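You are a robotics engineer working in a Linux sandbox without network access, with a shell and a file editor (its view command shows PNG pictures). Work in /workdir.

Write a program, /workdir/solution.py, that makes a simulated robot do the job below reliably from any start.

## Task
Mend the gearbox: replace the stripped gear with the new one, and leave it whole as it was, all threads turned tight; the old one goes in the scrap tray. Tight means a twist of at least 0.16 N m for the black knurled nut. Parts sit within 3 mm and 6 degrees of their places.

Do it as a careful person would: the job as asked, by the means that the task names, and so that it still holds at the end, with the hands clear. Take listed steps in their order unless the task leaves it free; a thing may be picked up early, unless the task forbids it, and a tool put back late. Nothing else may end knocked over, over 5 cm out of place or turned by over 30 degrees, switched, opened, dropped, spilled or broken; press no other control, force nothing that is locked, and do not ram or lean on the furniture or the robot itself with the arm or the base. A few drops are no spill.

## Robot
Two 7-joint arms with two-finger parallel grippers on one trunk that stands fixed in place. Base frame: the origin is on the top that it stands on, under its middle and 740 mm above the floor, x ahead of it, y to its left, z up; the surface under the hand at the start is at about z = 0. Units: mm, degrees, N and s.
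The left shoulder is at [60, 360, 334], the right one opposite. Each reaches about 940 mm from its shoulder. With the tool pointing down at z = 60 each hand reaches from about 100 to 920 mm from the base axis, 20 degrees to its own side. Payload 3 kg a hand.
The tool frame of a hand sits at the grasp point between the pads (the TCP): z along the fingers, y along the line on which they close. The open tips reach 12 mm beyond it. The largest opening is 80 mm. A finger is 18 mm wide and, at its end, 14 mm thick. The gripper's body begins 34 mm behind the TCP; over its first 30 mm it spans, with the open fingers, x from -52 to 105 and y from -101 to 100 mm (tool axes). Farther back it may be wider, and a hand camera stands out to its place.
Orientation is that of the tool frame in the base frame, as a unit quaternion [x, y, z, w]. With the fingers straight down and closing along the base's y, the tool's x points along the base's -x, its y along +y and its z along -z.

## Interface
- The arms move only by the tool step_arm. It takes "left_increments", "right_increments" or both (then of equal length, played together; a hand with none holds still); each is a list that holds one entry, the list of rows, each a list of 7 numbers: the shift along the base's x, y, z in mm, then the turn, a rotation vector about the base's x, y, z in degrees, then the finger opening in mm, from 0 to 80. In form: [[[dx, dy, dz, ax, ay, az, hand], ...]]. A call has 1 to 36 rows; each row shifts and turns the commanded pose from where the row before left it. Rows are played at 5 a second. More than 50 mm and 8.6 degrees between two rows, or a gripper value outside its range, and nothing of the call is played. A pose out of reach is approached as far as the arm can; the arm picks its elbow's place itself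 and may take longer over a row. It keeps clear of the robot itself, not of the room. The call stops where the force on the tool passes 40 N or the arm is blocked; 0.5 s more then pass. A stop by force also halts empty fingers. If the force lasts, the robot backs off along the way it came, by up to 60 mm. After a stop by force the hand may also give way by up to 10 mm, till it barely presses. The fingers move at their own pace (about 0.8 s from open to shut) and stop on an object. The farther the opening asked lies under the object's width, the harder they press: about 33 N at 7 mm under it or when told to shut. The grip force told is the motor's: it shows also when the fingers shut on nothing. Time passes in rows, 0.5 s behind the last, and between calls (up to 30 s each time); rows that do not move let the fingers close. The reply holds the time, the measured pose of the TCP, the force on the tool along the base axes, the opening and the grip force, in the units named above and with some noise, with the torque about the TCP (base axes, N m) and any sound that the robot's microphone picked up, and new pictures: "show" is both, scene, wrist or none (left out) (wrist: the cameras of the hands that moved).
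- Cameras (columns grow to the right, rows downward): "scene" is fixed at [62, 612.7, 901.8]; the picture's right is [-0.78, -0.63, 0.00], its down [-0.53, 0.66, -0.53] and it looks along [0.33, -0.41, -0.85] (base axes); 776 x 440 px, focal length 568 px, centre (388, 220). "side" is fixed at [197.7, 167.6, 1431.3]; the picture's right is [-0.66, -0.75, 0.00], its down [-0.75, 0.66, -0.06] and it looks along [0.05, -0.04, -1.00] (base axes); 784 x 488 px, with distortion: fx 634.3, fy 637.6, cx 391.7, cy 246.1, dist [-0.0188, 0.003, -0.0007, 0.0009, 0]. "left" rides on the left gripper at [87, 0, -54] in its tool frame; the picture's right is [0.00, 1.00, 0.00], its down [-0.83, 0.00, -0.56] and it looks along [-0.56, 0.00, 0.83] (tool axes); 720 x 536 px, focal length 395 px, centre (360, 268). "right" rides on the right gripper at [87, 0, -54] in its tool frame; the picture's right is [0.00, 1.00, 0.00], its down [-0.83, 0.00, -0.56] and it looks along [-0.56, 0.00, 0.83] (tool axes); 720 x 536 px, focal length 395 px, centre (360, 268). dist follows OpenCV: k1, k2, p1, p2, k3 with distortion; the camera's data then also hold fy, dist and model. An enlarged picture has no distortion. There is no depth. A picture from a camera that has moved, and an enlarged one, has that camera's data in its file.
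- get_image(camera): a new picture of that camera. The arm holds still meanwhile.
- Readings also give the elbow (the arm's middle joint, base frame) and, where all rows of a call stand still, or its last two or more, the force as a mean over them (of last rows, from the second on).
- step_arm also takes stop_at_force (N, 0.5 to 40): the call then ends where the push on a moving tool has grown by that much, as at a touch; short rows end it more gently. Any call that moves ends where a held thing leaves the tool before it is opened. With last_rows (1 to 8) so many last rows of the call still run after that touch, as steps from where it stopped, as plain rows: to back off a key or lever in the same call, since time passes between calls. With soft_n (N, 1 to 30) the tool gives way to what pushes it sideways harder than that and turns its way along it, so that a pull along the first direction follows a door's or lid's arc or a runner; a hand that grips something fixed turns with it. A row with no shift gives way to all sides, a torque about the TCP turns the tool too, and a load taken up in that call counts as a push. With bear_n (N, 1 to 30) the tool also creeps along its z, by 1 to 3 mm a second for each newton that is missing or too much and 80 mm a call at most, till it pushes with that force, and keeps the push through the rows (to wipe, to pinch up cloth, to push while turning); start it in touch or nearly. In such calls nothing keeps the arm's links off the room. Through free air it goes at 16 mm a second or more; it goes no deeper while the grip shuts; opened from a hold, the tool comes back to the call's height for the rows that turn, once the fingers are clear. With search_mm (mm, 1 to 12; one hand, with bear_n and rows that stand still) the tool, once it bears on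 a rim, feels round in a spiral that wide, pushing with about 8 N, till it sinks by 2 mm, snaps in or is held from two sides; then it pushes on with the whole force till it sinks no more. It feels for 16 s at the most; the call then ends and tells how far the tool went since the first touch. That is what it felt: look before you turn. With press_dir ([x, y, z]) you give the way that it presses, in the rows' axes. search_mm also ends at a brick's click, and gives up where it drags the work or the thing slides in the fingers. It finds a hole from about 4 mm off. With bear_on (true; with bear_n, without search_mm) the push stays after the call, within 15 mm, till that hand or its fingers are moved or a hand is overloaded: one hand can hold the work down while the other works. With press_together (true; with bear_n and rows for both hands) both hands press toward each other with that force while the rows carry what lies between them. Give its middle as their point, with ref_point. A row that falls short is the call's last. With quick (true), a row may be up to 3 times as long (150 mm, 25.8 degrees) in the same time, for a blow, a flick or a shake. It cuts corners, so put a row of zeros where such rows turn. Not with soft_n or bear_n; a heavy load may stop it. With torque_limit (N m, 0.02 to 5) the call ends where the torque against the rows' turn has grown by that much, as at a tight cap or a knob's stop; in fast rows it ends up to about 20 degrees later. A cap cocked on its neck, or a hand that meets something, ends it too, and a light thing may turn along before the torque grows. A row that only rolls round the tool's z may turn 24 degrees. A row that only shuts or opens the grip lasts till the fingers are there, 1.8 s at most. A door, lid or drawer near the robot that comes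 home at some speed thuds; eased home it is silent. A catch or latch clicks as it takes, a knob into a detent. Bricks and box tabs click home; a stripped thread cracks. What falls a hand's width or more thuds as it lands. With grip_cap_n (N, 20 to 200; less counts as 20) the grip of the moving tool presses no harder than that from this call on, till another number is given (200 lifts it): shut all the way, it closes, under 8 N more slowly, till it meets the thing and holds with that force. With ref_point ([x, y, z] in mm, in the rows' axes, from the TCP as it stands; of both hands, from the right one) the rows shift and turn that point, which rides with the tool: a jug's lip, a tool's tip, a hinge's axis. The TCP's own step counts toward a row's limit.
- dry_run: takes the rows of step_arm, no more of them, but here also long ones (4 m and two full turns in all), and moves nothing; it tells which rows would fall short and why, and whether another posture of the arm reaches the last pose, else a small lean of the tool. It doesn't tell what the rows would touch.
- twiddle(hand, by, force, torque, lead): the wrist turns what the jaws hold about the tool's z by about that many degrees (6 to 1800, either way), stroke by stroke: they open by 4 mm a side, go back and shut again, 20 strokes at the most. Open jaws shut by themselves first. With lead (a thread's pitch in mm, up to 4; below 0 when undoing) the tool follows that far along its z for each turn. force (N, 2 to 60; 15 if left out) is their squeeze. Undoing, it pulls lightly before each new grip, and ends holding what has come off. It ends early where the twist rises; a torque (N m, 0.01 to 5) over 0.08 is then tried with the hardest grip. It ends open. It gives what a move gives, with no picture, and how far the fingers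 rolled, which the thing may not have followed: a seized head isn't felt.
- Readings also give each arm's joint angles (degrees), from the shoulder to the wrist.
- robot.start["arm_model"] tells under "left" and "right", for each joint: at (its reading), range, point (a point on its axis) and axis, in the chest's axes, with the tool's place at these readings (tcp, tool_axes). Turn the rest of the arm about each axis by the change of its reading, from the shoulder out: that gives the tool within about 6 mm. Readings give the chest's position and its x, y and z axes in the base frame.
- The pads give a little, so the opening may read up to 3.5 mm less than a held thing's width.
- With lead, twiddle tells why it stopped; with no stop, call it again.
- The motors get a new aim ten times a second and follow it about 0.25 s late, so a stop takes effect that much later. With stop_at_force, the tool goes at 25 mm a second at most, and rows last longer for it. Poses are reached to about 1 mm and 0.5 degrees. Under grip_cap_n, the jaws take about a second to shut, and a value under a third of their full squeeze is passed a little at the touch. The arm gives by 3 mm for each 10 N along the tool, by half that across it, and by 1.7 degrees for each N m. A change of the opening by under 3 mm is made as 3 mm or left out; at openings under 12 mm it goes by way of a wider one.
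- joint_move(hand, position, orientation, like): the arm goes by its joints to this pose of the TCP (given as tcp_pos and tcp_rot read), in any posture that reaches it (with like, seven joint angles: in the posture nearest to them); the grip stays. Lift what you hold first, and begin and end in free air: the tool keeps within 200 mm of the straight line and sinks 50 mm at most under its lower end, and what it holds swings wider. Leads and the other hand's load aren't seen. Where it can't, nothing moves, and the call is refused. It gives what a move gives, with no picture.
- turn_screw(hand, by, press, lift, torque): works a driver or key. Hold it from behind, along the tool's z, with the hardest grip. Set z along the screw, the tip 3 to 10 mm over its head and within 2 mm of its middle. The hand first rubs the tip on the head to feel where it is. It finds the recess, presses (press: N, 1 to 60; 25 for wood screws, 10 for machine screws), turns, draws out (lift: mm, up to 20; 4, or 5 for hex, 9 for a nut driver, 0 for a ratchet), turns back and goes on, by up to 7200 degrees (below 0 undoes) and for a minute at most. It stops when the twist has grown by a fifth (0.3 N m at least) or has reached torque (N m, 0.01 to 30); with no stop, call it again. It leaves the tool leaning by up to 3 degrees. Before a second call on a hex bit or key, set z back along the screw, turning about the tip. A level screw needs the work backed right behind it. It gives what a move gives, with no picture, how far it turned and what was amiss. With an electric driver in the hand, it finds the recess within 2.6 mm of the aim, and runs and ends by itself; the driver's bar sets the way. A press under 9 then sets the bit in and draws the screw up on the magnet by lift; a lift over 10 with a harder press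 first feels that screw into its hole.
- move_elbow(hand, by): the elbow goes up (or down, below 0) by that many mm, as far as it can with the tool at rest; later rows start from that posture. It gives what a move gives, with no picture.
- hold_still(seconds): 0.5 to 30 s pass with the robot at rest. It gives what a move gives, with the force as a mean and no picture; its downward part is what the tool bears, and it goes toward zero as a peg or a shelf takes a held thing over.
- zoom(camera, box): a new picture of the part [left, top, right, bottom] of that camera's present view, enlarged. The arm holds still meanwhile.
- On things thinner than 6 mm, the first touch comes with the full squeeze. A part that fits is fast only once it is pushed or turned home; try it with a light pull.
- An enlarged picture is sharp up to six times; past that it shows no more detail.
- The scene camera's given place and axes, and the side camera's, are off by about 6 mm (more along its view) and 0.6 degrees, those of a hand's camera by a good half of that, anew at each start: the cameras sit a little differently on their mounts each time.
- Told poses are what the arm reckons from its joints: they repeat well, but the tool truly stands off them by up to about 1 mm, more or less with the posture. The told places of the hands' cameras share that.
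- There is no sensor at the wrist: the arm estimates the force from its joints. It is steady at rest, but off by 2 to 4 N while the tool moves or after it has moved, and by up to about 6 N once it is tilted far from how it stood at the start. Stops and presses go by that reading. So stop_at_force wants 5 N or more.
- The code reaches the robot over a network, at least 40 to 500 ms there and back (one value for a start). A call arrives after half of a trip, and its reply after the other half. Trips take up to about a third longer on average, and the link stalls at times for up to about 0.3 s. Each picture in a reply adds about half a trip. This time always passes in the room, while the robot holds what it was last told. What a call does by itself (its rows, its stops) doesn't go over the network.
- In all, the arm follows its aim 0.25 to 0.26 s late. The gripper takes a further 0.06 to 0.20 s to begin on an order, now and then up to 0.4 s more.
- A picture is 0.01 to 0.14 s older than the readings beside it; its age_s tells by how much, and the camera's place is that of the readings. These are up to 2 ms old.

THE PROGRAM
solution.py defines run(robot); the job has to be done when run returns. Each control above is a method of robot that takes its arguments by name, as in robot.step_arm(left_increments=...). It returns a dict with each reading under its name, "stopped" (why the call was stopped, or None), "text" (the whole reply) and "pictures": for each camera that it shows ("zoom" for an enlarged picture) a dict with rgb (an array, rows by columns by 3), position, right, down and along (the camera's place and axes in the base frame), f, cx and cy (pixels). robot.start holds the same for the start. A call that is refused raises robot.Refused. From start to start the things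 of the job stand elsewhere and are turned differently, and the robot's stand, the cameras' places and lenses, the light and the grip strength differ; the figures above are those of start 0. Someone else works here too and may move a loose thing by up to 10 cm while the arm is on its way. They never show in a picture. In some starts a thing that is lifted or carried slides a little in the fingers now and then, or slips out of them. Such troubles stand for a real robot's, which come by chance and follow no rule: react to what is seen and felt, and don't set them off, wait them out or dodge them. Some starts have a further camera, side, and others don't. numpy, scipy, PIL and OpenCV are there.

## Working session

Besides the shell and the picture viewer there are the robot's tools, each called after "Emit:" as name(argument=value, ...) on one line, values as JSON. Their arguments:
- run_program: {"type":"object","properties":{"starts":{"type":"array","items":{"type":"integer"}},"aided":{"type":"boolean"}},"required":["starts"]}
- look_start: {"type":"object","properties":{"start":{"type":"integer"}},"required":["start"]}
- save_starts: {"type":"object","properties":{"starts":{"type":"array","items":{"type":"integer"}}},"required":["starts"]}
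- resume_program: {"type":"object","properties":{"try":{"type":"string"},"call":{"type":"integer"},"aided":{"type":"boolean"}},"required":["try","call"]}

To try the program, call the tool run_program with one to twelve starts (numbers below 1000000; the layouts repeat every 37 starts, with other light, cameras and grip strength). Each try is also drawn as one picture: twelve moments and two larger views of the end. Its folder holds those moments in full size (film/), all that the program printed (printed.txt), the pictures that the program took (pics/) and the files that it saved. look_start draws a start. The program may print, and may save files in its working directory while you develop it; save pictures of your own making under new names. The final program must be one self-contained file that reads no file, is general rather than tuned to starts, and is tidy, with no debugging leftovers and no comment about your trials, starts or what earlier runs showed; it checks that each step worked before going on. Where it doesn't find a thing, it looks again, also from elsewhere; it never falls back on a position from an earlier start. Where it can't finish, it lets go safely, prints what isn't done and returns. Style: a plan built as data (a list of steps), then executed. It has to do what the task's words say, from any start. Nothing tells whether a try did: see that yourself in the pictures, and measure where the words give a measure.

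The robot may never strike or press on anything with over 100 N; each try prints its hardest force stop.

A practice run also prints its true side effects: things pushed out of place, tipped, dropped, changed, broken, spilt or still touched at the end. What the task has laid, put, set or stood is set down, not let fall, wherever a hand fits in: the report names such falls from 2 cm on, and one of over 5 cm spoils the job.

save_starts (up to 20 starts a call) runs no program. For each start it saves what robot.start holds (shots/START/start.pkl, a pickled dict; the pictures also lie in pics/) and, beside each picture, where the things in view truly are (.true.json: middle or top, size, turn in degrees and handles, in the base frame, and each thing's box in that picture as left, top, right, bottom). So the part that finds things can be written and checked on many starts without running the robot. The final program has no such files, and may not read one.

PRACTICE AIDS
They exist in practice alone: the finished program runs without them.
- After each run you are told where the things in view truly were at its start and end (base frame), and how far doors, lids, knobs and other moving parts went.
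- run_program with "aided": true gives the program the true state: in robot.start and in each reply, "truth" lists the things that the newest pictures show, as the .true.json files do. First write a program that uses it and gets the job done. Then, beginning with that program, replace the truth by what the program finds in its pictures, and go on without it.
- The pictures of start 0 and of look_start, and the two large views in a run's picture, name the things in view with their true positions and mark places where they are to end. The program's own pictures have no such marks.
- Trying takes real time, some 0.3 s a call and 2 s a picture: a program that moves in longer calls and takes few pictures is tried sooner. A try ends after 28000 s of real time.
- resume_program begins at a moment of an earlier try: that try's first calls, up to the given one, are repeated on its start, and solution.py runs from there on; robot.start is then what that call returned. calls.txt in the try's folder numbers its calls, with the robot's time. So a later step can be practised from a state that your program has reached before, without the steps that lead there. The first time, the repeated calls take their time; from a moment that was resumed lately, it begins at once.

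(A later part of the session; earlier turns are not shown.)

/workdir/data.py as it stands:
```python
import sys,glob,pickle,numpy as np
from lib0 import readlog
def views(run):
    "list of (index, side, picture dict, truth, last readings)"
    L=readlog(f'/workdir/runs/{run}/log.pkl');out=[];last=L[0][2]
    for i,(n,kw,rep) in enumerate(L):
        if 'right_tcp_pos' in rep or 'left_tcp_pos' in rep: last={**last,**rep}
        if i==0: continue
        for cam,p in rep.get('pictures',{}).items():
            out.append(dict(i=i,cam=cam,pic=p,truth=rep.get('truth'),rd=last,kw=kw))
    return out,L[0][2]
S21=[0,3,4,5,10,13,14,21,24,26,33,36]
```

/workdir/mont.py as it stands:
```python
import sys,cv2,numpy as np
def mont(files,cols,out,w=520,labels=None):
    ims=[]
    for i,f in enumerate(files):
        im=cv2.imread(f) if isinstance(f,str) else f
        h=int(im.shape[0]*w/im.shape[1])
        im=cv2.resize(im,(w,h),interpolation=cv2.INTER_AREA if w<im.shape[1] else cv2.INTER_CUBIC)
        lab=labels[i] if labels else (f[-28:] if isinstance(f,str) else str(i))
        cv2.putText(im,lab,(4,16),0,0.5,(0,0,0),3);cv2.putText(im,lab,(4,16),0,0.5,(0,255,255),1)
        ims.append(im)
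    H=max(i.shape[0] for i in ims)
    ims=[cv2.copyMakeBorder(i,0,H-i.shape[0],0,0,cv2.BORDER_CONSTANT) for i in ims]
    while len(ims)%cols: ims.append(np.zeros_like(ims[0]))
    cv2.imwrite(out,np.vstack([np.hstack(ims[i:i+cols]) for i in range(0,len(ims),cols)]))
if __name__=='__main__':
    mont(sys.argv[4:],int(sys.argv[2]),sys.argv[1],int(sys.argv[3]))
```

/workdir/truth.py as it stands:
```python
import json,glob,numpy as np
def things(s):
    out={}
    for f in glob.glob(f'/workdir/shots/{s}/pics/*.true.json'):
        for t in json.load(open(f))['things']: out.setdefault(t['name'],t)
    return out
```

View /workdir/v/a.png

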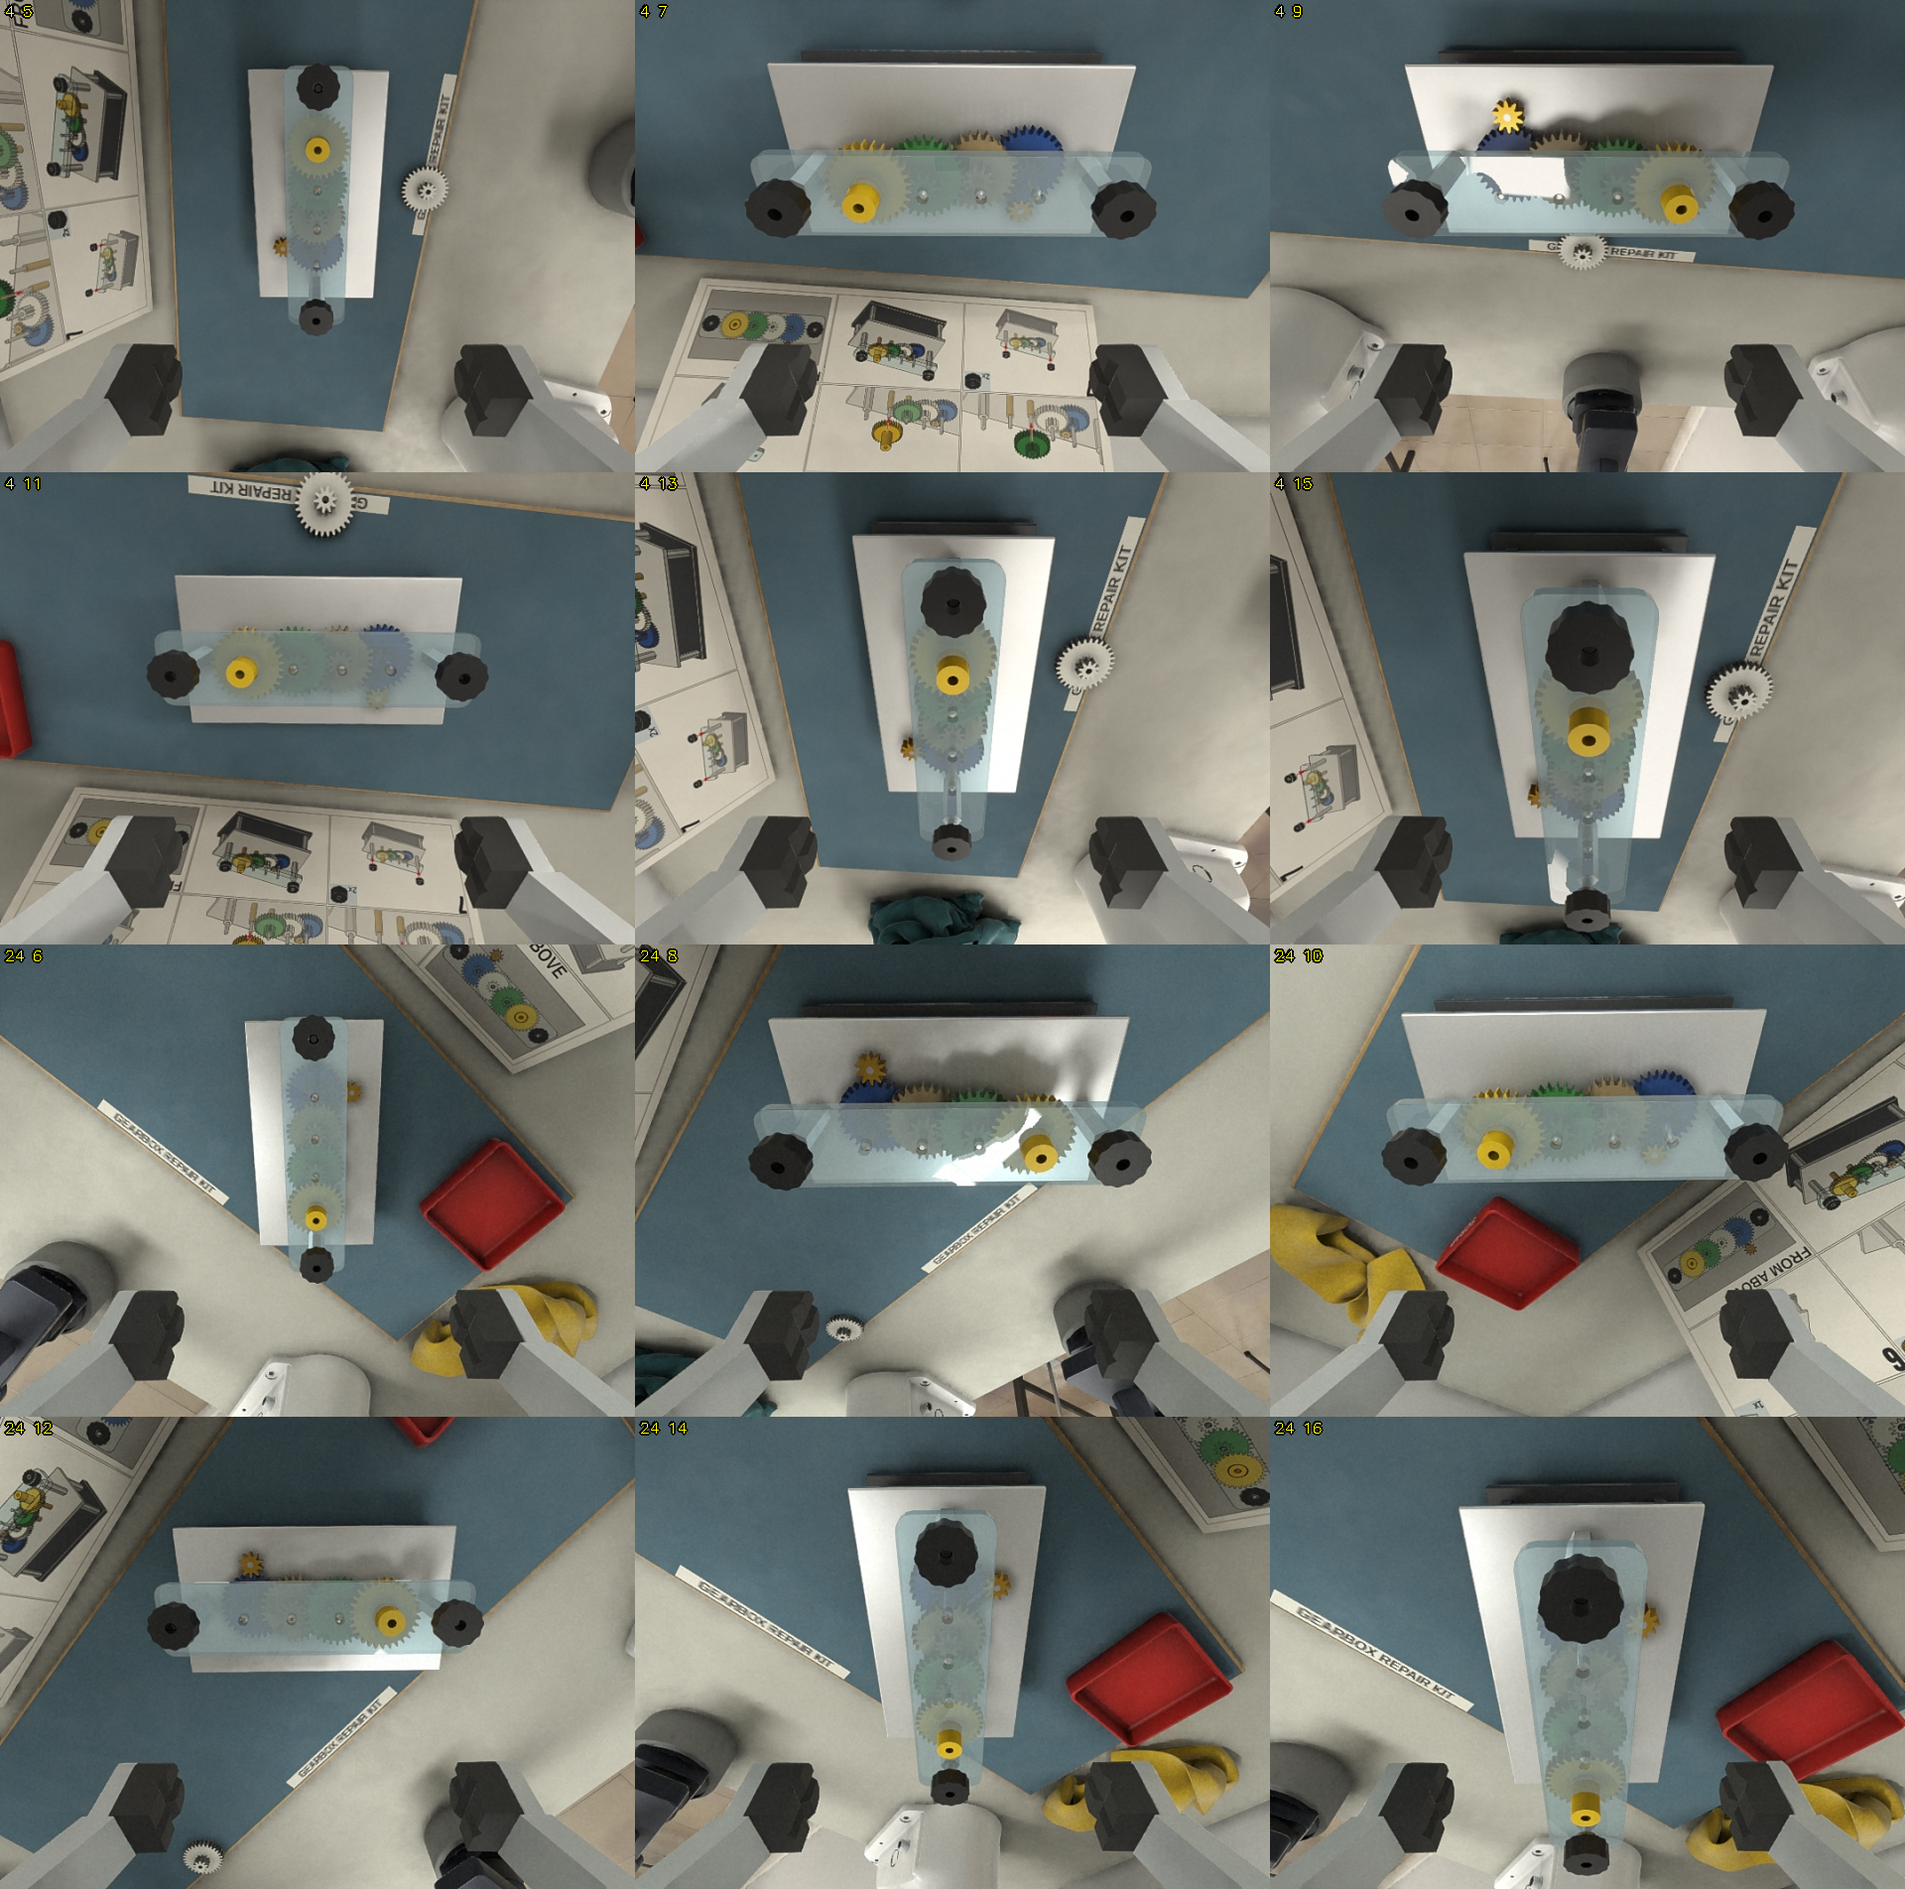

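```bash
cd /workdir && python3 -c "
from data import *
from mont import mont
import pickle,glob,cv2
fs=set()
for s in range(37):
    st=pickle.load(open(f'shots/{s}/start.pkl','rb'))
    for c in ('left','right'):
        p=st['pictures'][c];fs.add((c,p['f'],p['cx'],p['cy'],p['rgb'].shape,tuple(sorted(p))))
print(fs)
ims=[];lab=[]
for r in ['013_start1','017_start1','018_start1']:
    V,st=views(r)
    print(r,[(v['i'],v['cam'],v['kw'].get('camera'),np.round(v['rd']['right_tcp_pos']).astype(int).tolist(),v['rd']['right_opening']) for v in V])
"
```

```text
{('right', 395.3, 360.0, 268.0, (536, 720, 3), ('age_s', 'along', 'cx', 'cy', 'down', 'f', 'position', 'rgb', 'right')), ('left', 395.3, 360.0, 268.0, (536, 720, 3), ('age_s', 'along', 'cx', 'cy', 'down', 'f', 'position', 'rgb', 'right'))}
013_start1 [(2, 'right', 'right', [306, 28, 180], 62.0), (4, 'right', None, [308, 26, 125], 45.6), (9, 'right', 'right', [308, 27, 146], 45.6), (16, 'right', 'right', [420, 280, 70], 62.4), (19, 'right', 'right', [296, -15, 180], 35.5), (21, 'right', None, [296, -16, 131], 15.2), (26, 'right', 'right', [296, -16, 171], 15.2), (33, 'right', 'right', [330, 329, 70], 35.5), (36, 'right', 'right', [303, 12, 179], 62.4), (38, 'right', None, [304, 12, 107], 46.8), (43, 'right', 'right', [303, 12, 146], 46.8), (50, 'right', 'right', [329, 260, 69], 61.6), (53, 'right', 'right', [311, 41, 180], 61.6), (55, 'right', None, [311, 41, 98], 46.8), (60, 'right', 'right', [312, 41, 138], 46.8), (67, 'right', 'right', [402, -270, 70], 61.6), (70, 'right', 'right', [311, 42, 180], 61.6)]
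017_start1 [(4, 'right', 'right', [311, 41, 143], 46.8), (6, 'right', 'right', [312, 42, 98], 46.8), (10, 'right', 'right', [311, 42, 107], 46.8), (14, 'right', 'right', [312, 42, 98], 46.8), (20, 'right', 'right', [311, 41, 126], 46.8), (25, 'right', 'right', [312, 41, 133], 46.8), (30, 'right', 'right', [312, 44, 133], 46.8), (35, 'right', 'right', [308, 42, 133], 46.8)]
018_start1 [(12, 'right', 'right', [304, 13, 148], 46.8), (17, 'right', 'right', [303, 12, 200], 61.6), (25, 'right', 'right', [296, -16, 163], 15.2), (30, 'right', 'right', [295, -16, 200], 35.5), (38, 'right', 'right', [308, 27, 157], 45.6), (54, 'right', 'right', [307, 27, 200], 61.6), (58, 'right', None, [338, -182, 26], 25.7), (62, 'right', 'right', [329, 107, 154], 25.7), (64, 'right', 'right', [330, 107, 147], 25.7), (66, 'right', 'right', [328, 107, 144], 41.0), (68, 'right', 'right', [328, 108, 142], 41.0), (70, 'right', 'right', [330, 107, 140], 41.0), (72, 'right', 'right', [330, 108, 141], 41.0)]
```

```bash
cd /workdir && python3 -c "
from data import *
from mont import mont
ims=[];lab=[]
for r,ids in [('013_start1',[9,16,26,33,43,50,60,67,70]),('018_start1',[58,62,66])]:
    V,st=views(r)
    for v in V:
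        if v['i'] in ids: ims.append(v['pic']['rgb'][:,:,::-1].copy());lab.append(r[:3]+' '+str(v['i']))
mont(ims,3,'v/a.png',660,lab)
"
```

```text
(no output)
```

View /workdir/v/a.png

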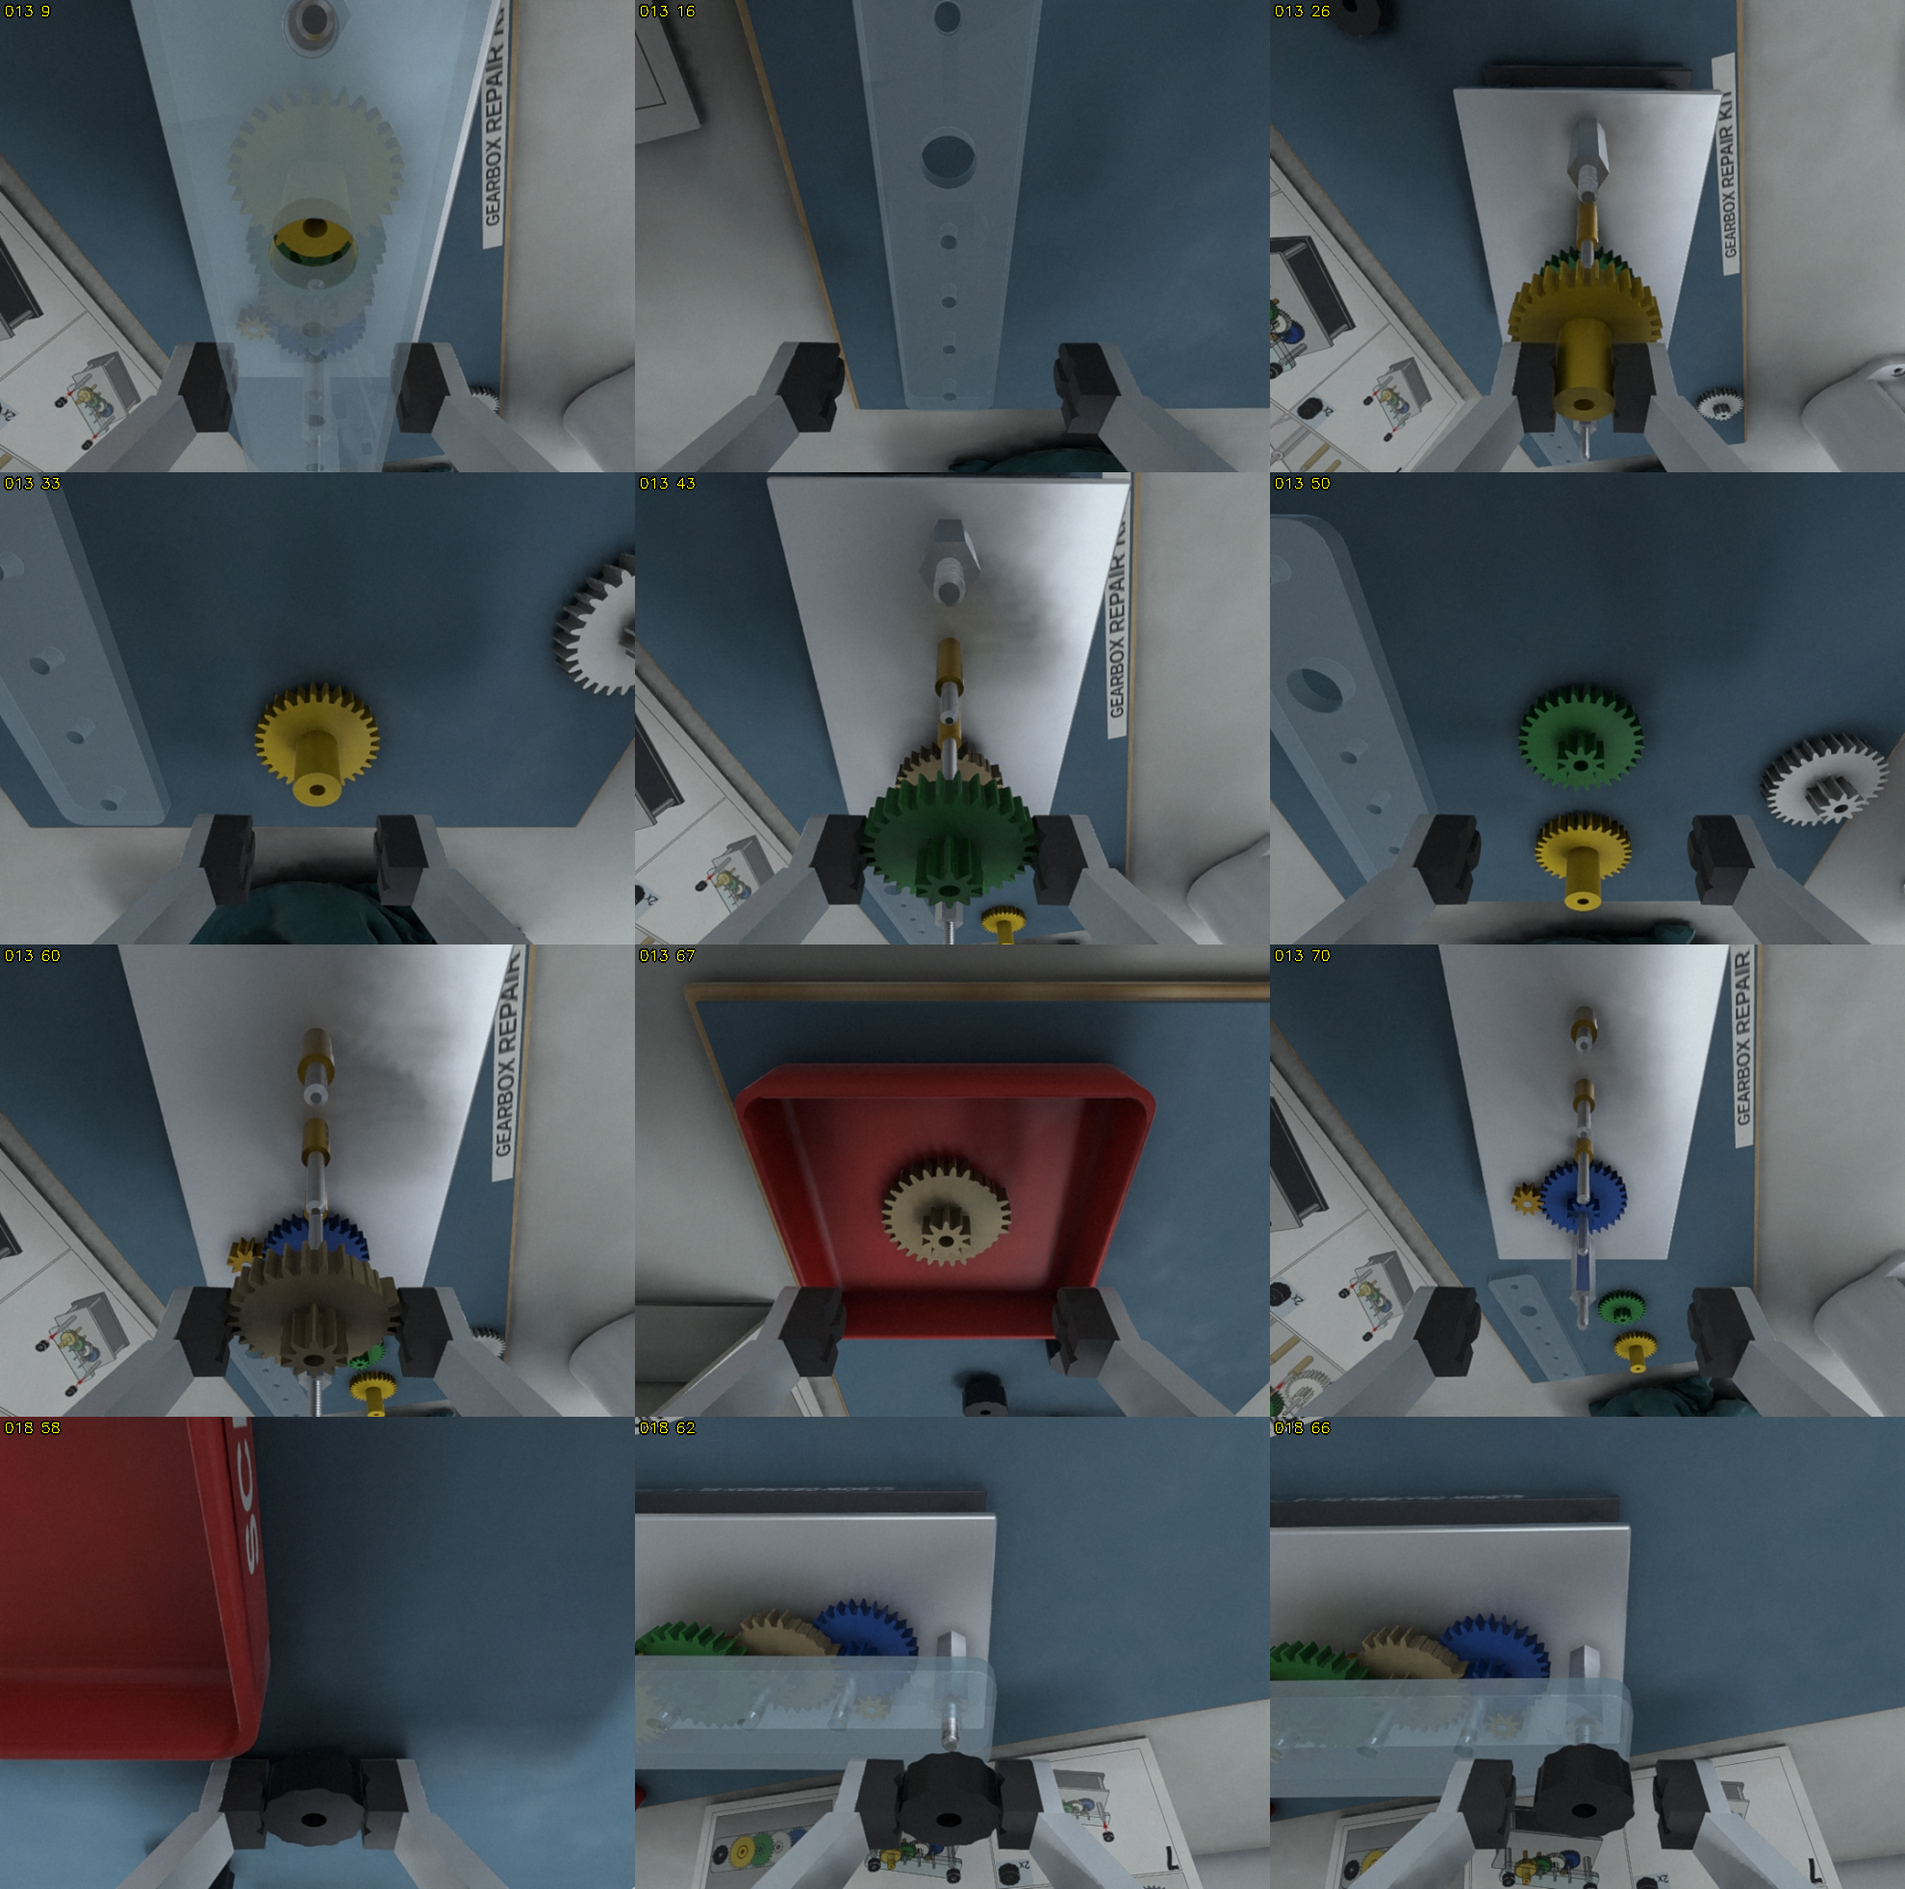

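```bash
cd /workdir
cat > t1.py <<'E'
from data import *
import cv2
from mont import mont
from scipy.ndimage import map_coordinates
def cam(p): return np.array(p['position'],float),np.array([p['right'],p['down'],p['along']],float)
def proj(p,P):
    C,R=cam(p);q=(P-C)@R.T;return q[...,:2]/q[...,2:]*p['f']+[p['cx'],p['cy']]
ims=[];lab=[]
for s in S21:
    V,st=views(f'021_start{s}')
    for k in (5,2):
        v=V[k];p=v['pic'];T={t['name']:t for t in v['truth']};g=T['gearbox frame'];a=np.radians(g['yaw'])
        Rg=np.array([[np.cos(a),-np.sin(a),0],[np.sin(a),np.cos(a),0],[0,0,1]])
        cs=np.array([[x,y,74] for x in(-100,100) for y in(-55,55)])@Rg.T+[*g['centre'][:2],0]
        uv=proj(p,cs);i=np.argmin(uv[:,1]+.3*uv[:,0]);u,w=uv[i].astype(int)
        ims.append(cv2.resize(p['rgb'][max(0,w-25):w+25,u-25:u+55,::-1],None,fx=4,fy=4,interpolation=cv2.INTER_NEAREST));lab.append(f'{s} {k}')
mont(ims,6,'v/a.png',320,lab)
E
python3 t1.py
```

```text
(no output)
```

View /workdir/v/a.png

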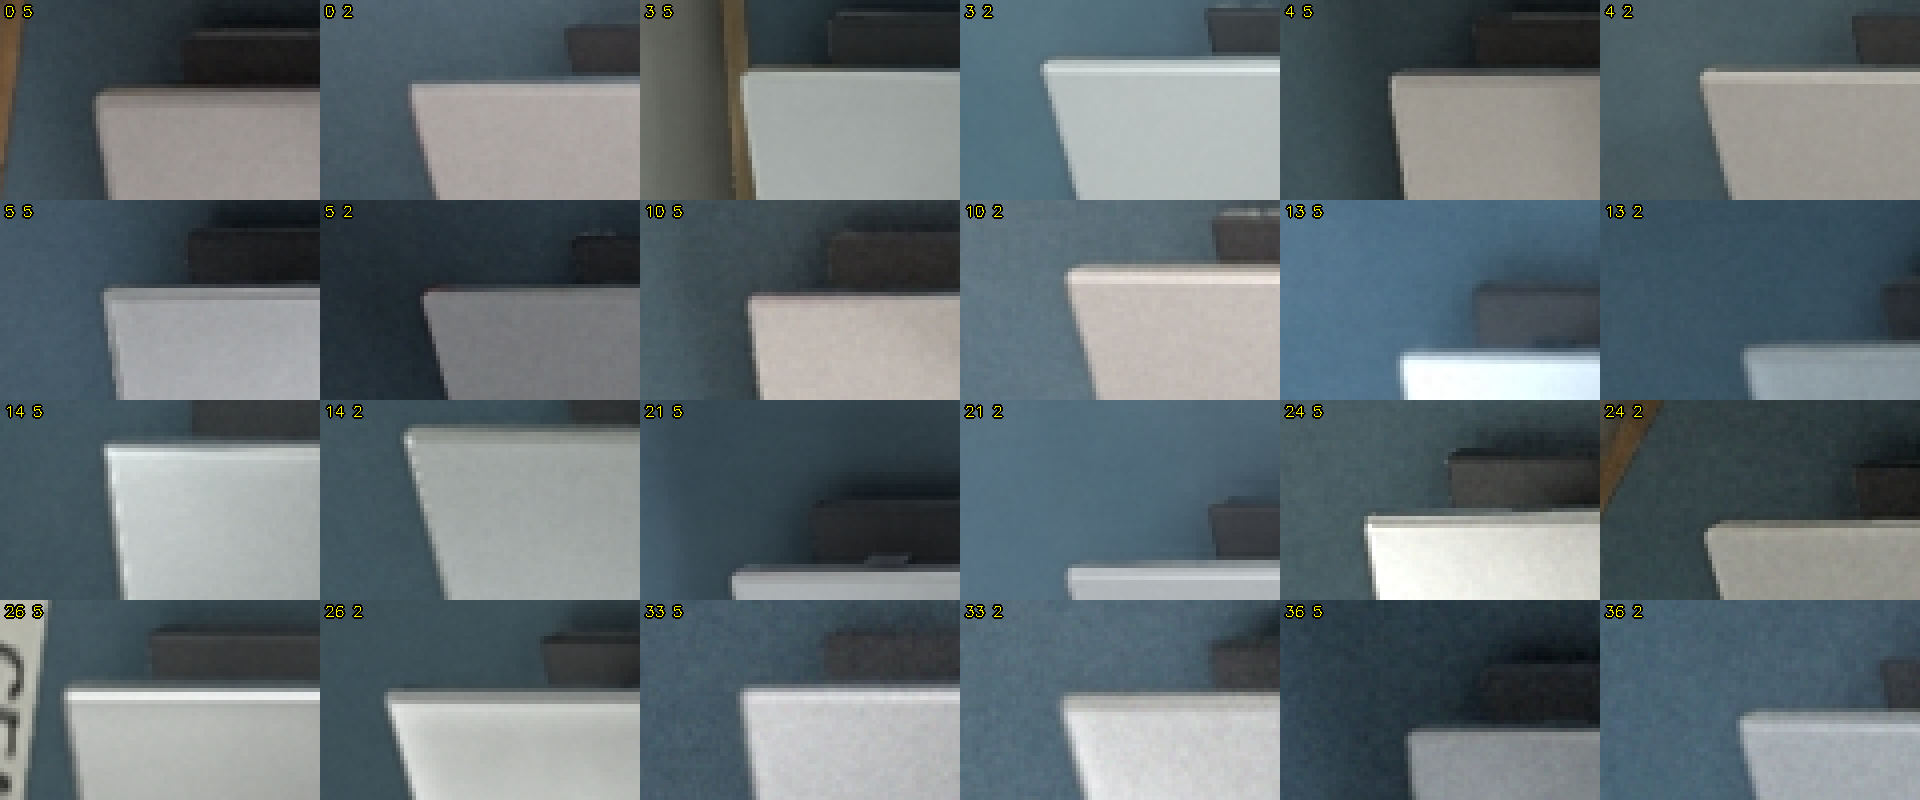

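```bash
cd /workdir && cat > vis.py <<'E'
import cv2
import numpy as np
from scipy.optimize import least_squares
from scipy.spatial.transform import Rotation

UP = np.array([0.0, 0.0, 1.0])
BOARD_SIZE, BOARD_Z = (740.0, 280.0), 12.0
PLATE_SIZE, PLATE_Z, PLATE_THICK = (200.0, 110.0), 74.0, 4.0


def wrap(angle, period=360.0):
    return (angle + period / 2) % period - period / 2


def turned(points, yaw):
    c, s = np.cos(np.radians(yaw)), np.sin(np.radians(yaw))
    return np.asarray(points, float) @ np.array([[c, s, 0], [-s, c, 0], [0, 0, 1]])


def placed(points, pose):
    """Points of a thing's own frame in the base frame; a pose is x, y, z, yaw."""
    return turned(points, pose[3]) + pose[:3]


class View:
    """A picture and its camera, whose told place is corrected by `mount`."""

    def __init__(self, picture, mount=np.zeros(6)):
        self.rgb = np.asarray(picture["rgb"], np.float32)
        self.focal = float(picture["f"])
        self.middle = np.array([picture["cx"], picture["cy"]], float) - 0.5
        axes = np.array([picture["right"], picture["down"], picture["along"]], float)
        self.told = np.array(picture["position"], float), Rotation.from_matrix(axes).as_matrix()
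        self.remount(mount)

    def remount(self, mount):
        eye, axes = self.told
        self.eye = eye + mount[:3] @ axes
        self.axes = Rotation.from_rotvec(mount[3:], degrees=True).as_matrix().T @ axes

    def project(self, points):
        q = (points - self.eye) @ self.axes.T
        return self.focal * q[..., :2] / np.maximum(q[..., 2:], 1.0) + self.middle

    def shows(self, pixels, margin=2):
        height, width = self.rgb.shape[:2]
        return np.all((pixels >= margin) & (pixels <= [width - 1 - margin, height - 1 - margin]), axis=-1)

    def tone(self, mix, blur=0.7):
        """One channel mixed from red, green and blue, on a scale that shade changes little."""
        mixed = cv2.GaussianBlur(self.rgb, (0, 0), blur) @ np.float32(mix)
        return np.arcsinh(mixed / 40.0)

    def blueness(self):
        soft = np.log(cv2.GaussianBlur(self.rgb, (0, 0), 1.0) + 10.0)
        return soft[..., 2] - soft[..., 0]

    @staticmethod
    def sample(image, pixels):
        pixels = np.float32(pixels)
        return cv2.remap(image, pixels[..., 0], pixels[..., 1], cv2.INTER_LINEAR, borderMode=cv2.BORDER_REPLICATE)

    def from_above(self, image, centre, cells, step):
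        """The level plane through `centre`: rows run along y, columns along x."""
        xs, ys = (np.arange(-n, n + 1) * step for n in cells)
        grid = np.stack([*np.meshgrid(xs, ys), np.zeros((len(ys), len(xs)))], -1) + centre
        pixels = self.project(grid)
        return self.sample(image, pixels), self.shows(pixels)


class Outline:
    """Points on a thing's level edges, with the way in which its tone falls off there."""

    def __init__(self, points, normals):
        self.points, self.normals = points, normals

    @classmethod
    def along(cls, corners, z, spacing, sign=1):
        loop = np.vstack([corners, corners[:1]])
        length = np.r_[0, np.cumsum(np.linalg.norm(np.diff(loop, axis=0), axis=1))]
        count = int(round(length[-1] / spacing))
        at = (np.arange(count) + 0.5) * length[-1] / count

        def walk(s):
            return np.stack([np.interp(s % length[-1], length, loop[:, k]) for k in (0, 1)], -1)

        way = walk(at + 0.1) - walk(at - 0.1)
        way /= np.linalg.norm(way, axis=1, keepdims=True)
        return cls(np.c_[walk(at), np.full(count, float(z))], sign * np.c_[way[:, 1], -way[:, 0], np.zeros(count)])

    @classmethod
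    def box(cls, size, z, spacing):
        return cls.along(np.array([[1, 1], [-1, 1], [-1, -1], [1, -1]]) * np.array(size) / 2, z, spacing)

    def __add__(self, other):
        return Outline(np.vstack([self.points, other.points]), np.vstack([self.normals, other.normals]))

    def only(self, keep):
        return Outline(self.points[keep], self.normals[keep])


def search(view, image, outline, centre, span, yaws, step, soft=0.05):
    """The pose within `span` of `centre` at which the outline lies best on the picture's edges."""
    half = int(np.ceil(np.hypot(*outline.points[:, :2].T).max() / step)) + 1
    cells = [int(np.ceil(s / step)) for s in np.broadcast_to(span, 2)]
    levels = np.unique(outline.points[:, 2])
    fields = []
    for level in levels:
        flat, seen = view.from_above(image, centre + level * UP, [c + half for c in cells], step)
        flat = cv2.GaussianBlur(flat, (0, 0), 0.8)
        fall = -np.stack(np.gradient(flat)[::-1], -1)
        fields.append(np.float32(fall * seen[..., None] / (np.linalg.norm(fall, axis=-1, keepdims=True) + soft)))
    best = -1.0, None
    for yaw in yaws:
        spots = np.rint(turned(outline.points, yaw)[:, :2] / step).astype(int) + half
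        normals = turned(outline.normals, yaw)[:, :2]
        score = 0.0
        for level, field in zip(levels, fields):
            on = outline.points[:, 2] == level
            stamp = np.zeros((2 * half + 1, 2 * half + 1, 2), np.float32)
            np.add.at(stamp, (spots[on, 1], spots[on, 0]), normals[on])
            score = score + cv2.matchTemplate(field, stamp, cv2.TM_CCORR) / len(spots)
        _, top, _, spot = cv2.minMaxLoc(score)
        if top > best[0]:
            best = top, np.r_[centre[:2] + (np.array(spot) - cells) * step, centre[2], yaw]
    return best


def match_edges(view, image, points, normals, reach, least):
    """For each point the steepest fall of the tone within `reach` pixels across the edge."""
    pixels = view.project(points)
    tangent = view.project(points + 0.1 * np.cross(UP, normals)) - pixels
    across = tangent[:, ::-1] * [1, -1] / (np.linalg.norm(tangent, axis=1, keepdims=True) + 1e-9)
    across *= np.sign(np.sum(across * (view.project(points + 0.1 * normals) - pixels), axis=1))[:, None]
    offsets = np.arange(-reach - 1, reach + 1.01, 0.5)
    profile = view.sample(image, pixels[:, None] + offsets[None, :, None] * across[:, None])
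    fall, offsets = profile[:, :-2] - profile[:, 2:], offsets[1:-1]
    peak = np.argmax(fall, axis=1)
    inner = np.clip(peak, 1, len(offsets) - 2)
    a, b, c = (fall[np.arange(len(peak)), inner + k] for k in (-1, 0, 1))
    shift = offsets[inner] + 0.25 * np.clip((c - a) / np.maximum(2 * b - a - c, 1e-6), -1, 1)
    good = (peak == inner) & (b > least) & view.shows(pixels, reach + 1)
    return pixels + shift[:, None] * across, across, good


def fit_edges(shape, start, prior, reaches, least=0.03):
    """Refines `start` till shape(values), a list of (view, image, points, normals), lies on the edges.

    `prior` tells how far each value may be off. Returns the values and each point's miss in pixels.
    """
    values = start = np.array(start, float)
    for reach in reaches:
        found = [match_edges(*part, reach, least) for part in shape(values)]

        def misses(trial):
            return [np.sum((view.project(points) - pixels) * across, axis=1)
                    for (view, _, points, _), (pixels, across, _) in zip(shape(trial), found)]

        def cost(trial):
            miss = np.concatenate([m[good] for m, (_, _, good) in zip(misses(trial), found)])
            scale = 0.25 * reach
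            return np.r_[np.sign(miss) * scale * np.sqrt(np.log1p((miss / scale) ** 2)), (trial - start) / prior]

        values = least_squares(cost, values, x_scale=prior, diff_step=None, max_nfev=15).x
    return values, [np.where(good, np.abs(m), np.inf) for m, (_, _, good) in zip(misses(values), found)]


PLATE = Outline.box(PLATE_SIZE, PLATE_Z, 2.0)
BOARD = Outline.box(BOARD_SIZE, BOARD_Z, 4.0)
RED = (1.0, 0.0, 0.0)


def plate_rim(view, pose, grow=0.0, thick=PLATE_THICK):
    """The plate's silhouette: its lower edge where the camera sees its side."""
    points, normals = placed(PLATE.points + grow * PLATE.normals, pose), turned(PLATE.normals, pose[3])
    facing = np.sum((view.eye - points) * normals, axis=1) > 0
    return points - np.outer(facing * thick, UP), normals
E
cat > t2.py <<'E'
from data import *
from vis import *
import time
np.set_printoptions(precision=2,suppress=True,linewidth=170)
res={}
for s in S21:
    V,st=views(f'021_start{s}');T={t['name']:t for t in V[0]['truth']};g=T['gearbox frame'];b=T['gearbox repair kit board']
    t=time.time();v=View(V[0]['pic'])
    sb,pb=search(v,v.blueness(),BOARD,np.array([330,50,0.]),(100,200),np.arange(-102,-77,1.5),4,soft=.02)
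    sp,pp=search(v,v.tone(RED),PLATE,pb[:3],(110,320),np.arange(-180,0,2),2.5)
    t=time.time()-t
    print(s,'board %.2f'%sb,pb[[0,1,3]]-[*b['centre'][:2],b['yaw']],'plate %.2f'%sp,pp[[0,1,3]]-[*g['centre'][:2],g['yaw']],'%.1fs'%t,end=' ')
    W=[View(x['pic']) for x in V[1:]];I=[w.tone(RED) for w in W]
    def shape(x):
        out=[]
        for w,i in zip(W,I):
            w.remount(x[:6]);out.append((w,i,*plate_rim(w,np.r_[x[6:10]],x[10],x[11])))
        return out
    t=time.time()
    x,m=fit_edges(shape,[0]*6+[*pp,0,4],np.array([3,3,3,.4,.4,.4,10,10,1,3,1,3]),[20,10,5,3,2,2])
    print('\n   ',x[:6],x[6:10]-[*g['centre'][:2],0,g['yaw']],x[10:],np.array([np.mean(k<1) for k in m]),'med %.2f'%np.median(np.concatenate(m)[np.concatenate(m)<2]),'%.1fs'%(time.time()-t))
    res[s]=x
pickle.dump(res,open('v/cal.pkl','wb'))
E
python3 t2.py
```

```text
Traceback (most recent call last):
  File "/workdir/t2.py", line 7, in <module>
    V,st=views(f'021_start{s}');T={t['name']:t for t in V[0]['truth']};g=T['gearbox frame'];b=T['gearbox repair kit board']
                                                                                              ~^^^^^^^^^^^^^^^^^^^^^^^^^^^^
KeyError: 'gearbox repair kit board'
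```

```bash
cd /workdir && sed -i "s/b=T\['gearbox repair kit board'\]/b=things(s)['gearbox repair kit board']/; s/^from vis import \*/from vis import *\nfrom truth import things/" t2.py && python3 t2.py
```

```text
0 board 0.42 [0.  0.  1.5] plate 0.71 [-2.  1.  0.] 0.4s 
    [ 0.36 -0.62 -2.64 -0.41 -0.1   0.3 ] [-0.47  0.53  5.13 -0.  ] [ 0.49 19.8 ] [0.77 0.82 0.69 0.85 0.95 0.81 0.86 0.94] med 0.29 0.5s
3 board 0.49 [-3. -1.  0.] plate 0.81 [-1.   1.5  0. ] 0.4s 
    [-0.31  0.57  9.22  0.25 -0.11 -0.33] [-0.56  0.4  -1.23  0.06] [0.03 1.25] [0.88 0.85 0.87 0.89 0.94 0.86 0.84 0.95] med 0.21 0.4s
4 board 0.33 [-4.  2.  0.] plate 0.73 [-5.  3. -1.] 0.4s 
    [ 0.47  0.44  3.23 -0.16 -0.21 -0.11] [-0.45 -0.22 -1.32 -0.27] [-0.12  0.47] [0.93 0.5  0.81 0.89 0.95 0.94 0.93 0.94] med 0.21 0.6s
5 board 0.28 [ 2.  -8.   0.5] plate 0.82 [-1.   0.5  0. ] 0.4s 
    [ 1.35  1.84 -4.47 -0.14 -0.32  0.1 ] [-0.26 -0.43  3.23  0.25] [ 0.01 16.53] [0.91 0.78 0.76 0.88 0.89] med 0.32 0.3s
10 board 0.31 [  6.  -14.    0.5] plate 0.74 [-4.  0.  0.] 0.4s 
    [ 4.81  3.38 -5.78 -0.04 -0.3  -0.09] [-1.73  0.89 -0.18 -0.28] [0.15 3.73] [0.86 0.37 0.81 0.89 0.86 0.82 0.77 0.89] med 0.26 0.5s
13 board 0.33 [ -1.  -15.    0.5] plate 0.82 [ 0.5 -3.   0. ] 0.4s 
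    [-2.07 -2.47 -5.99  0.14  0.5  -0.08] [-0.44 -0.29 -2.15 -0.02] [ 0.29 -0.29] [0.9  0.83 0.58 0.86 0.87 0.75 0.93 0.87] med 0.26 0.5sTraceback (most recent call last):
  File "/workdir/t2.py", line 8, in <module>
    V,st=views(f'021_start{s}');T={t['name']:t for t in V[0]['truth']};g=T['gearbox frame'];b=things(s)['gearbox repair kit board']
                                                                                              ~~~~~~~~~^^^^^^^^^^^^^^^^^^^^^^^^^^^^
KeyError: 'gearbox repair kit board'
```

```bash
cd /workdir && cat > t2.py <<'E'
from data import *
from vis import *
from truth import things
import time
np.set_printoptions(precision=2,suppress=True,linewidth=170)
res={}
for s in S21:
    V,st=views(f'021_start{s}');T={t['name']:t for t in V[0]['truth']};g=T['gearbox frame']
    t=time.time();v=View(V[0]['pic'])
    sb,pb=search(v,v.blueness(),BOARD,np.array([330,50,0.]),(100,200),np.arange(-102,-77,1.5),4,soft=.02)
    sp,pp=search(v,v.tone(RED),PLATE,pb[:3],(110,320),np.arange(-180,0,2),2.5)
    W=[View(x['pic']) for x in V[1:]];I=[w.tone(RED) for w in W]
    def shape(x):
        out=[]
        for w,i in zip(W,I):
            w.remount(x[:6]);out.append((w,i,*plate_rim(w,np.r_[x[6:10]],x[10],x[11])))
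        return out
    x,m=fit_edges(shape,[0]*6+[*pp,0,2],np.array([6,6,9,1,1,1,20,20,.001,5,1,.001]),[20,10,5,3])
    x,m=fit_edges(shape,x,np.array([6,6,9,1,1,1,20,20,.001,5,1,3]),[3,2,2])
    print(s,x[:6],x[6:10]-[*g['centre'][:2],0,g['yaw']],x[10:],'med %.2f'%np.median(np.concatenate(m)[np.concatenate(m)<2]))
    shape(x);o=[]
    for w,i in zip(W,I):
        y,m=fit_edges(lambda y:[(w,i,*plate_rim(w,y,x[10],x[11]))],x[6:10],np.array([5,5,5,3]),[5,3,2])
        o.append(np.r_[turned(y[:3]-x[6:9],-x[9]),y[3]-x[9]])
    print('   ',' '.join(str(k.round(1)) for k in o))
    res[s]=x
pickle.dump(res,open('v/cal.pkl','wb'))
E
python3 t2.py
```

```text
0 [ 0.58 -0.42  4.78  0.01 -0.17  0.35] [-0.44  0.6  -0.   -0.07] [-0.09  5.58] med 0.29
    [-0.1  0.1  0.6  0. ] [ 0.1  0.  -0.3 -0.3] [-0.1  0.5 -0.3  0. ] [-0.2  0.1  0.2 -0. ] [ 0.1 -0.2  0.1  0. ] [-0.2 -0.  -0.1  0. ] [ 0.1 -0.1 -0.1 -0.1] [ 0.2 -0.  -0.   0. ]
3 [-0.26  1.16  8.2   0.26 -0.13 -0.31] [-0.53  0.4  -0.    0.04] [-0.01  2.58] med 0.21
    [-0.5 -0.1 -0.1  0. ] [-0.1  0.  -0.4  0. ] [ 0.   0.1 -0.1  0. ] [ 0.1  0.1 -0.5  0. ] [-0.1  0.1 -0.  -0. ] [-0.1 -0.   0.2  0. ] [ 0.  -0.1  0.2 -0.1] [ 0.2 -0.1 -0.2  0. ]
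4 [ 0.5   0.92  1.86 -0.18 -0.22 -0.11] [-0.43 -0.21 -0.   -0.28] [-0.09  2.27] med 0.23
    [-0.1 -0.   0.1  0. ] [ 0.1 -0.1 -0.2 -0.1] [ 0.   0.2 -0.2  0.1] [-0.1  0.1 -0.  -0. ] [0.4 0.  0.4 0. ] [-0.3 -0.1  0.  -0. ] [ 0.2 -0.1 -0.1 -0. ] [0.3 0.  0.  0. ]
5 [ 1.31  2.33  0.23  0.17 -0.39  0.39] [-0.1  -0.25 -0.   -0.04] [-0.34  6.85] med 0.34
    [-0.   0.1 -0.3 -0. ] [ 0.2 -0.2  0.2  0. ] [ 0.2 -0.  -0.   0.1] [-0.2 -0.1  0.4 -0. ] [-0.6 -0.  -0.5 -0. ]
10 [ 4.91  3.52 -6.02 -0.02 -0.33 -0.08] [-1.73  0.88 -0.   -0.31] [0.17 3.86] med 0.26
    [ 0.  -0.2 -0.3  0.1] [-1.6 -1.   3.1  0.1] [-0.1 -0.1 -0.4 -0. ] [0.  0.  0.  0.1] [-0.1  0.1 -0.4  0. ] [ 0.1 -0.   0.2 -0. ] [ 0.1 -0.   0.2 -0.1] [-0.1  0.  -0.2  0. ]
13 [-2.11 -1.85 -8.41  0.1   0.51 -0.08] [-0.44 -0.3  -0.   -0.02] [0.36 3.03] med 0.28
    [-0.2  0.   0.7  0. ] [ 0.2 -0.1 -0.9 -0.1] [ 0.1 -0.1  0.2 -0. ] [ 0.2 -0.1 -0.  -0. ] [-0.  -0.3 -0.2 -0.1] [ 0.5  0.  -0.1 -0. ] [0.  0.  0.2 0. ] [-0.2  0.2 -0.2  0.1]
14 [ 0.04  2.46 10.07  0.08 -0.26 -0.5 ] [ 0.24 -0.86  0.   -0.29] [-0.05  0.5 ] med 0.24
    [-0.   0.1  0.2  0.1] [ 0.1 -0.1 -0.2 -0. ] [ 0.2  0.   0.1 -0.2] [ 0.1 -0.   0.2  0.1] [-0.2 -0.2 -0.1 -0. ] [ 0.5 -0.   0.  -0. ] [-0.   0.  -0.2  0.1] [-0.1  0.2  0.1  0. ]
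21 [ 2.2  -2.   -7.75  0.59  0.43  0.28] [-0.14  0.1  -0.    0.02] [-0.23  1.59] med 0.28
    [-0.1 -0.   0.2 -0. ] [ 0.1 -0.6  0.3 -0.1] [ 0.1 -0.2 -0.8 -0.1] [-0.2  0.2  0.1 -0. ] [ 0.1  0.  -0.1  0. ] [-0.4 -0.1 -0.1  0. ] [-0.3 -0.1  0.6 -0. ] [0.2 0.  0.2 0. ]
24 [ 0.15 -0.51 -0.43 -0.01  0.08  0.46] [-1.03  0.57  0.    0.21] [-0.03  1.64] med 0.23
    [-0.1  0.   0.2  0. ] [ 0.1 -0.  -0.  -0.1] [-1.9 -0.4  4.3 -0. ] [-0.  -0.  -0.2  0. ] [-0.2  0.  -0.1 -0.1] [ 0.5 -0.   0.2  0. ] [ 0.1 -0.1  0.1  0.1] [-0.3 -0.1  0.  -0. ]
26 [ 4.98  2.13 -0.07  0.09 -0.06  0.15] [-0.24 -0.03  0.   -0.28] [0.05 0.88] med 0.26
    [0.2 0.1 0.1 0. ] [-0.1  0.2 -0.2 -0. ] [-2.  -0.5  3.4  0.1] [-0.2  0.  -0.1  0. ] [-0.  -0.1  0.2 -0. ] [0.1 0.1 0.2 0. ] [-0.1 -0.2 -0.6  0. ] [-0.  -0.1 -0.1  0. ]
33 [-0.11  3.04 -0.19  0.46  0.04 -0.18] [ 0.17  0.67 -0.    0.56] [0.37 2.48] med 0.27
    [-0.2 -0.   0.4 -0. ] [-0.1  0.1 -0.3  0. ] [-0.  -0.1  0.3 -0.1] [ 0.  -0.1 -0.   0. ] [ 0.3 -0.  -0.1 -0. ]
36 [-2.25  0.67 -3.02  0.35  0.27 -0.07] [ 0.01  0.91 -0.    0.01] [-0.12  1.52] med 0.26
    [-0.2  0.1  0.1  0.1] [ 0.  -0.4  0.3 -0.2] [-0.1  0.1  0.1 -0.1] [ 0.1  0.1  0.1 -0.1] [-0.1 -0.   0.   0.1] [-0.2  0.1 -0.3  0.1] [ 0.3  0.   0.  -0.1] [ 0.1 -0.1 -0.   0.1]
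```

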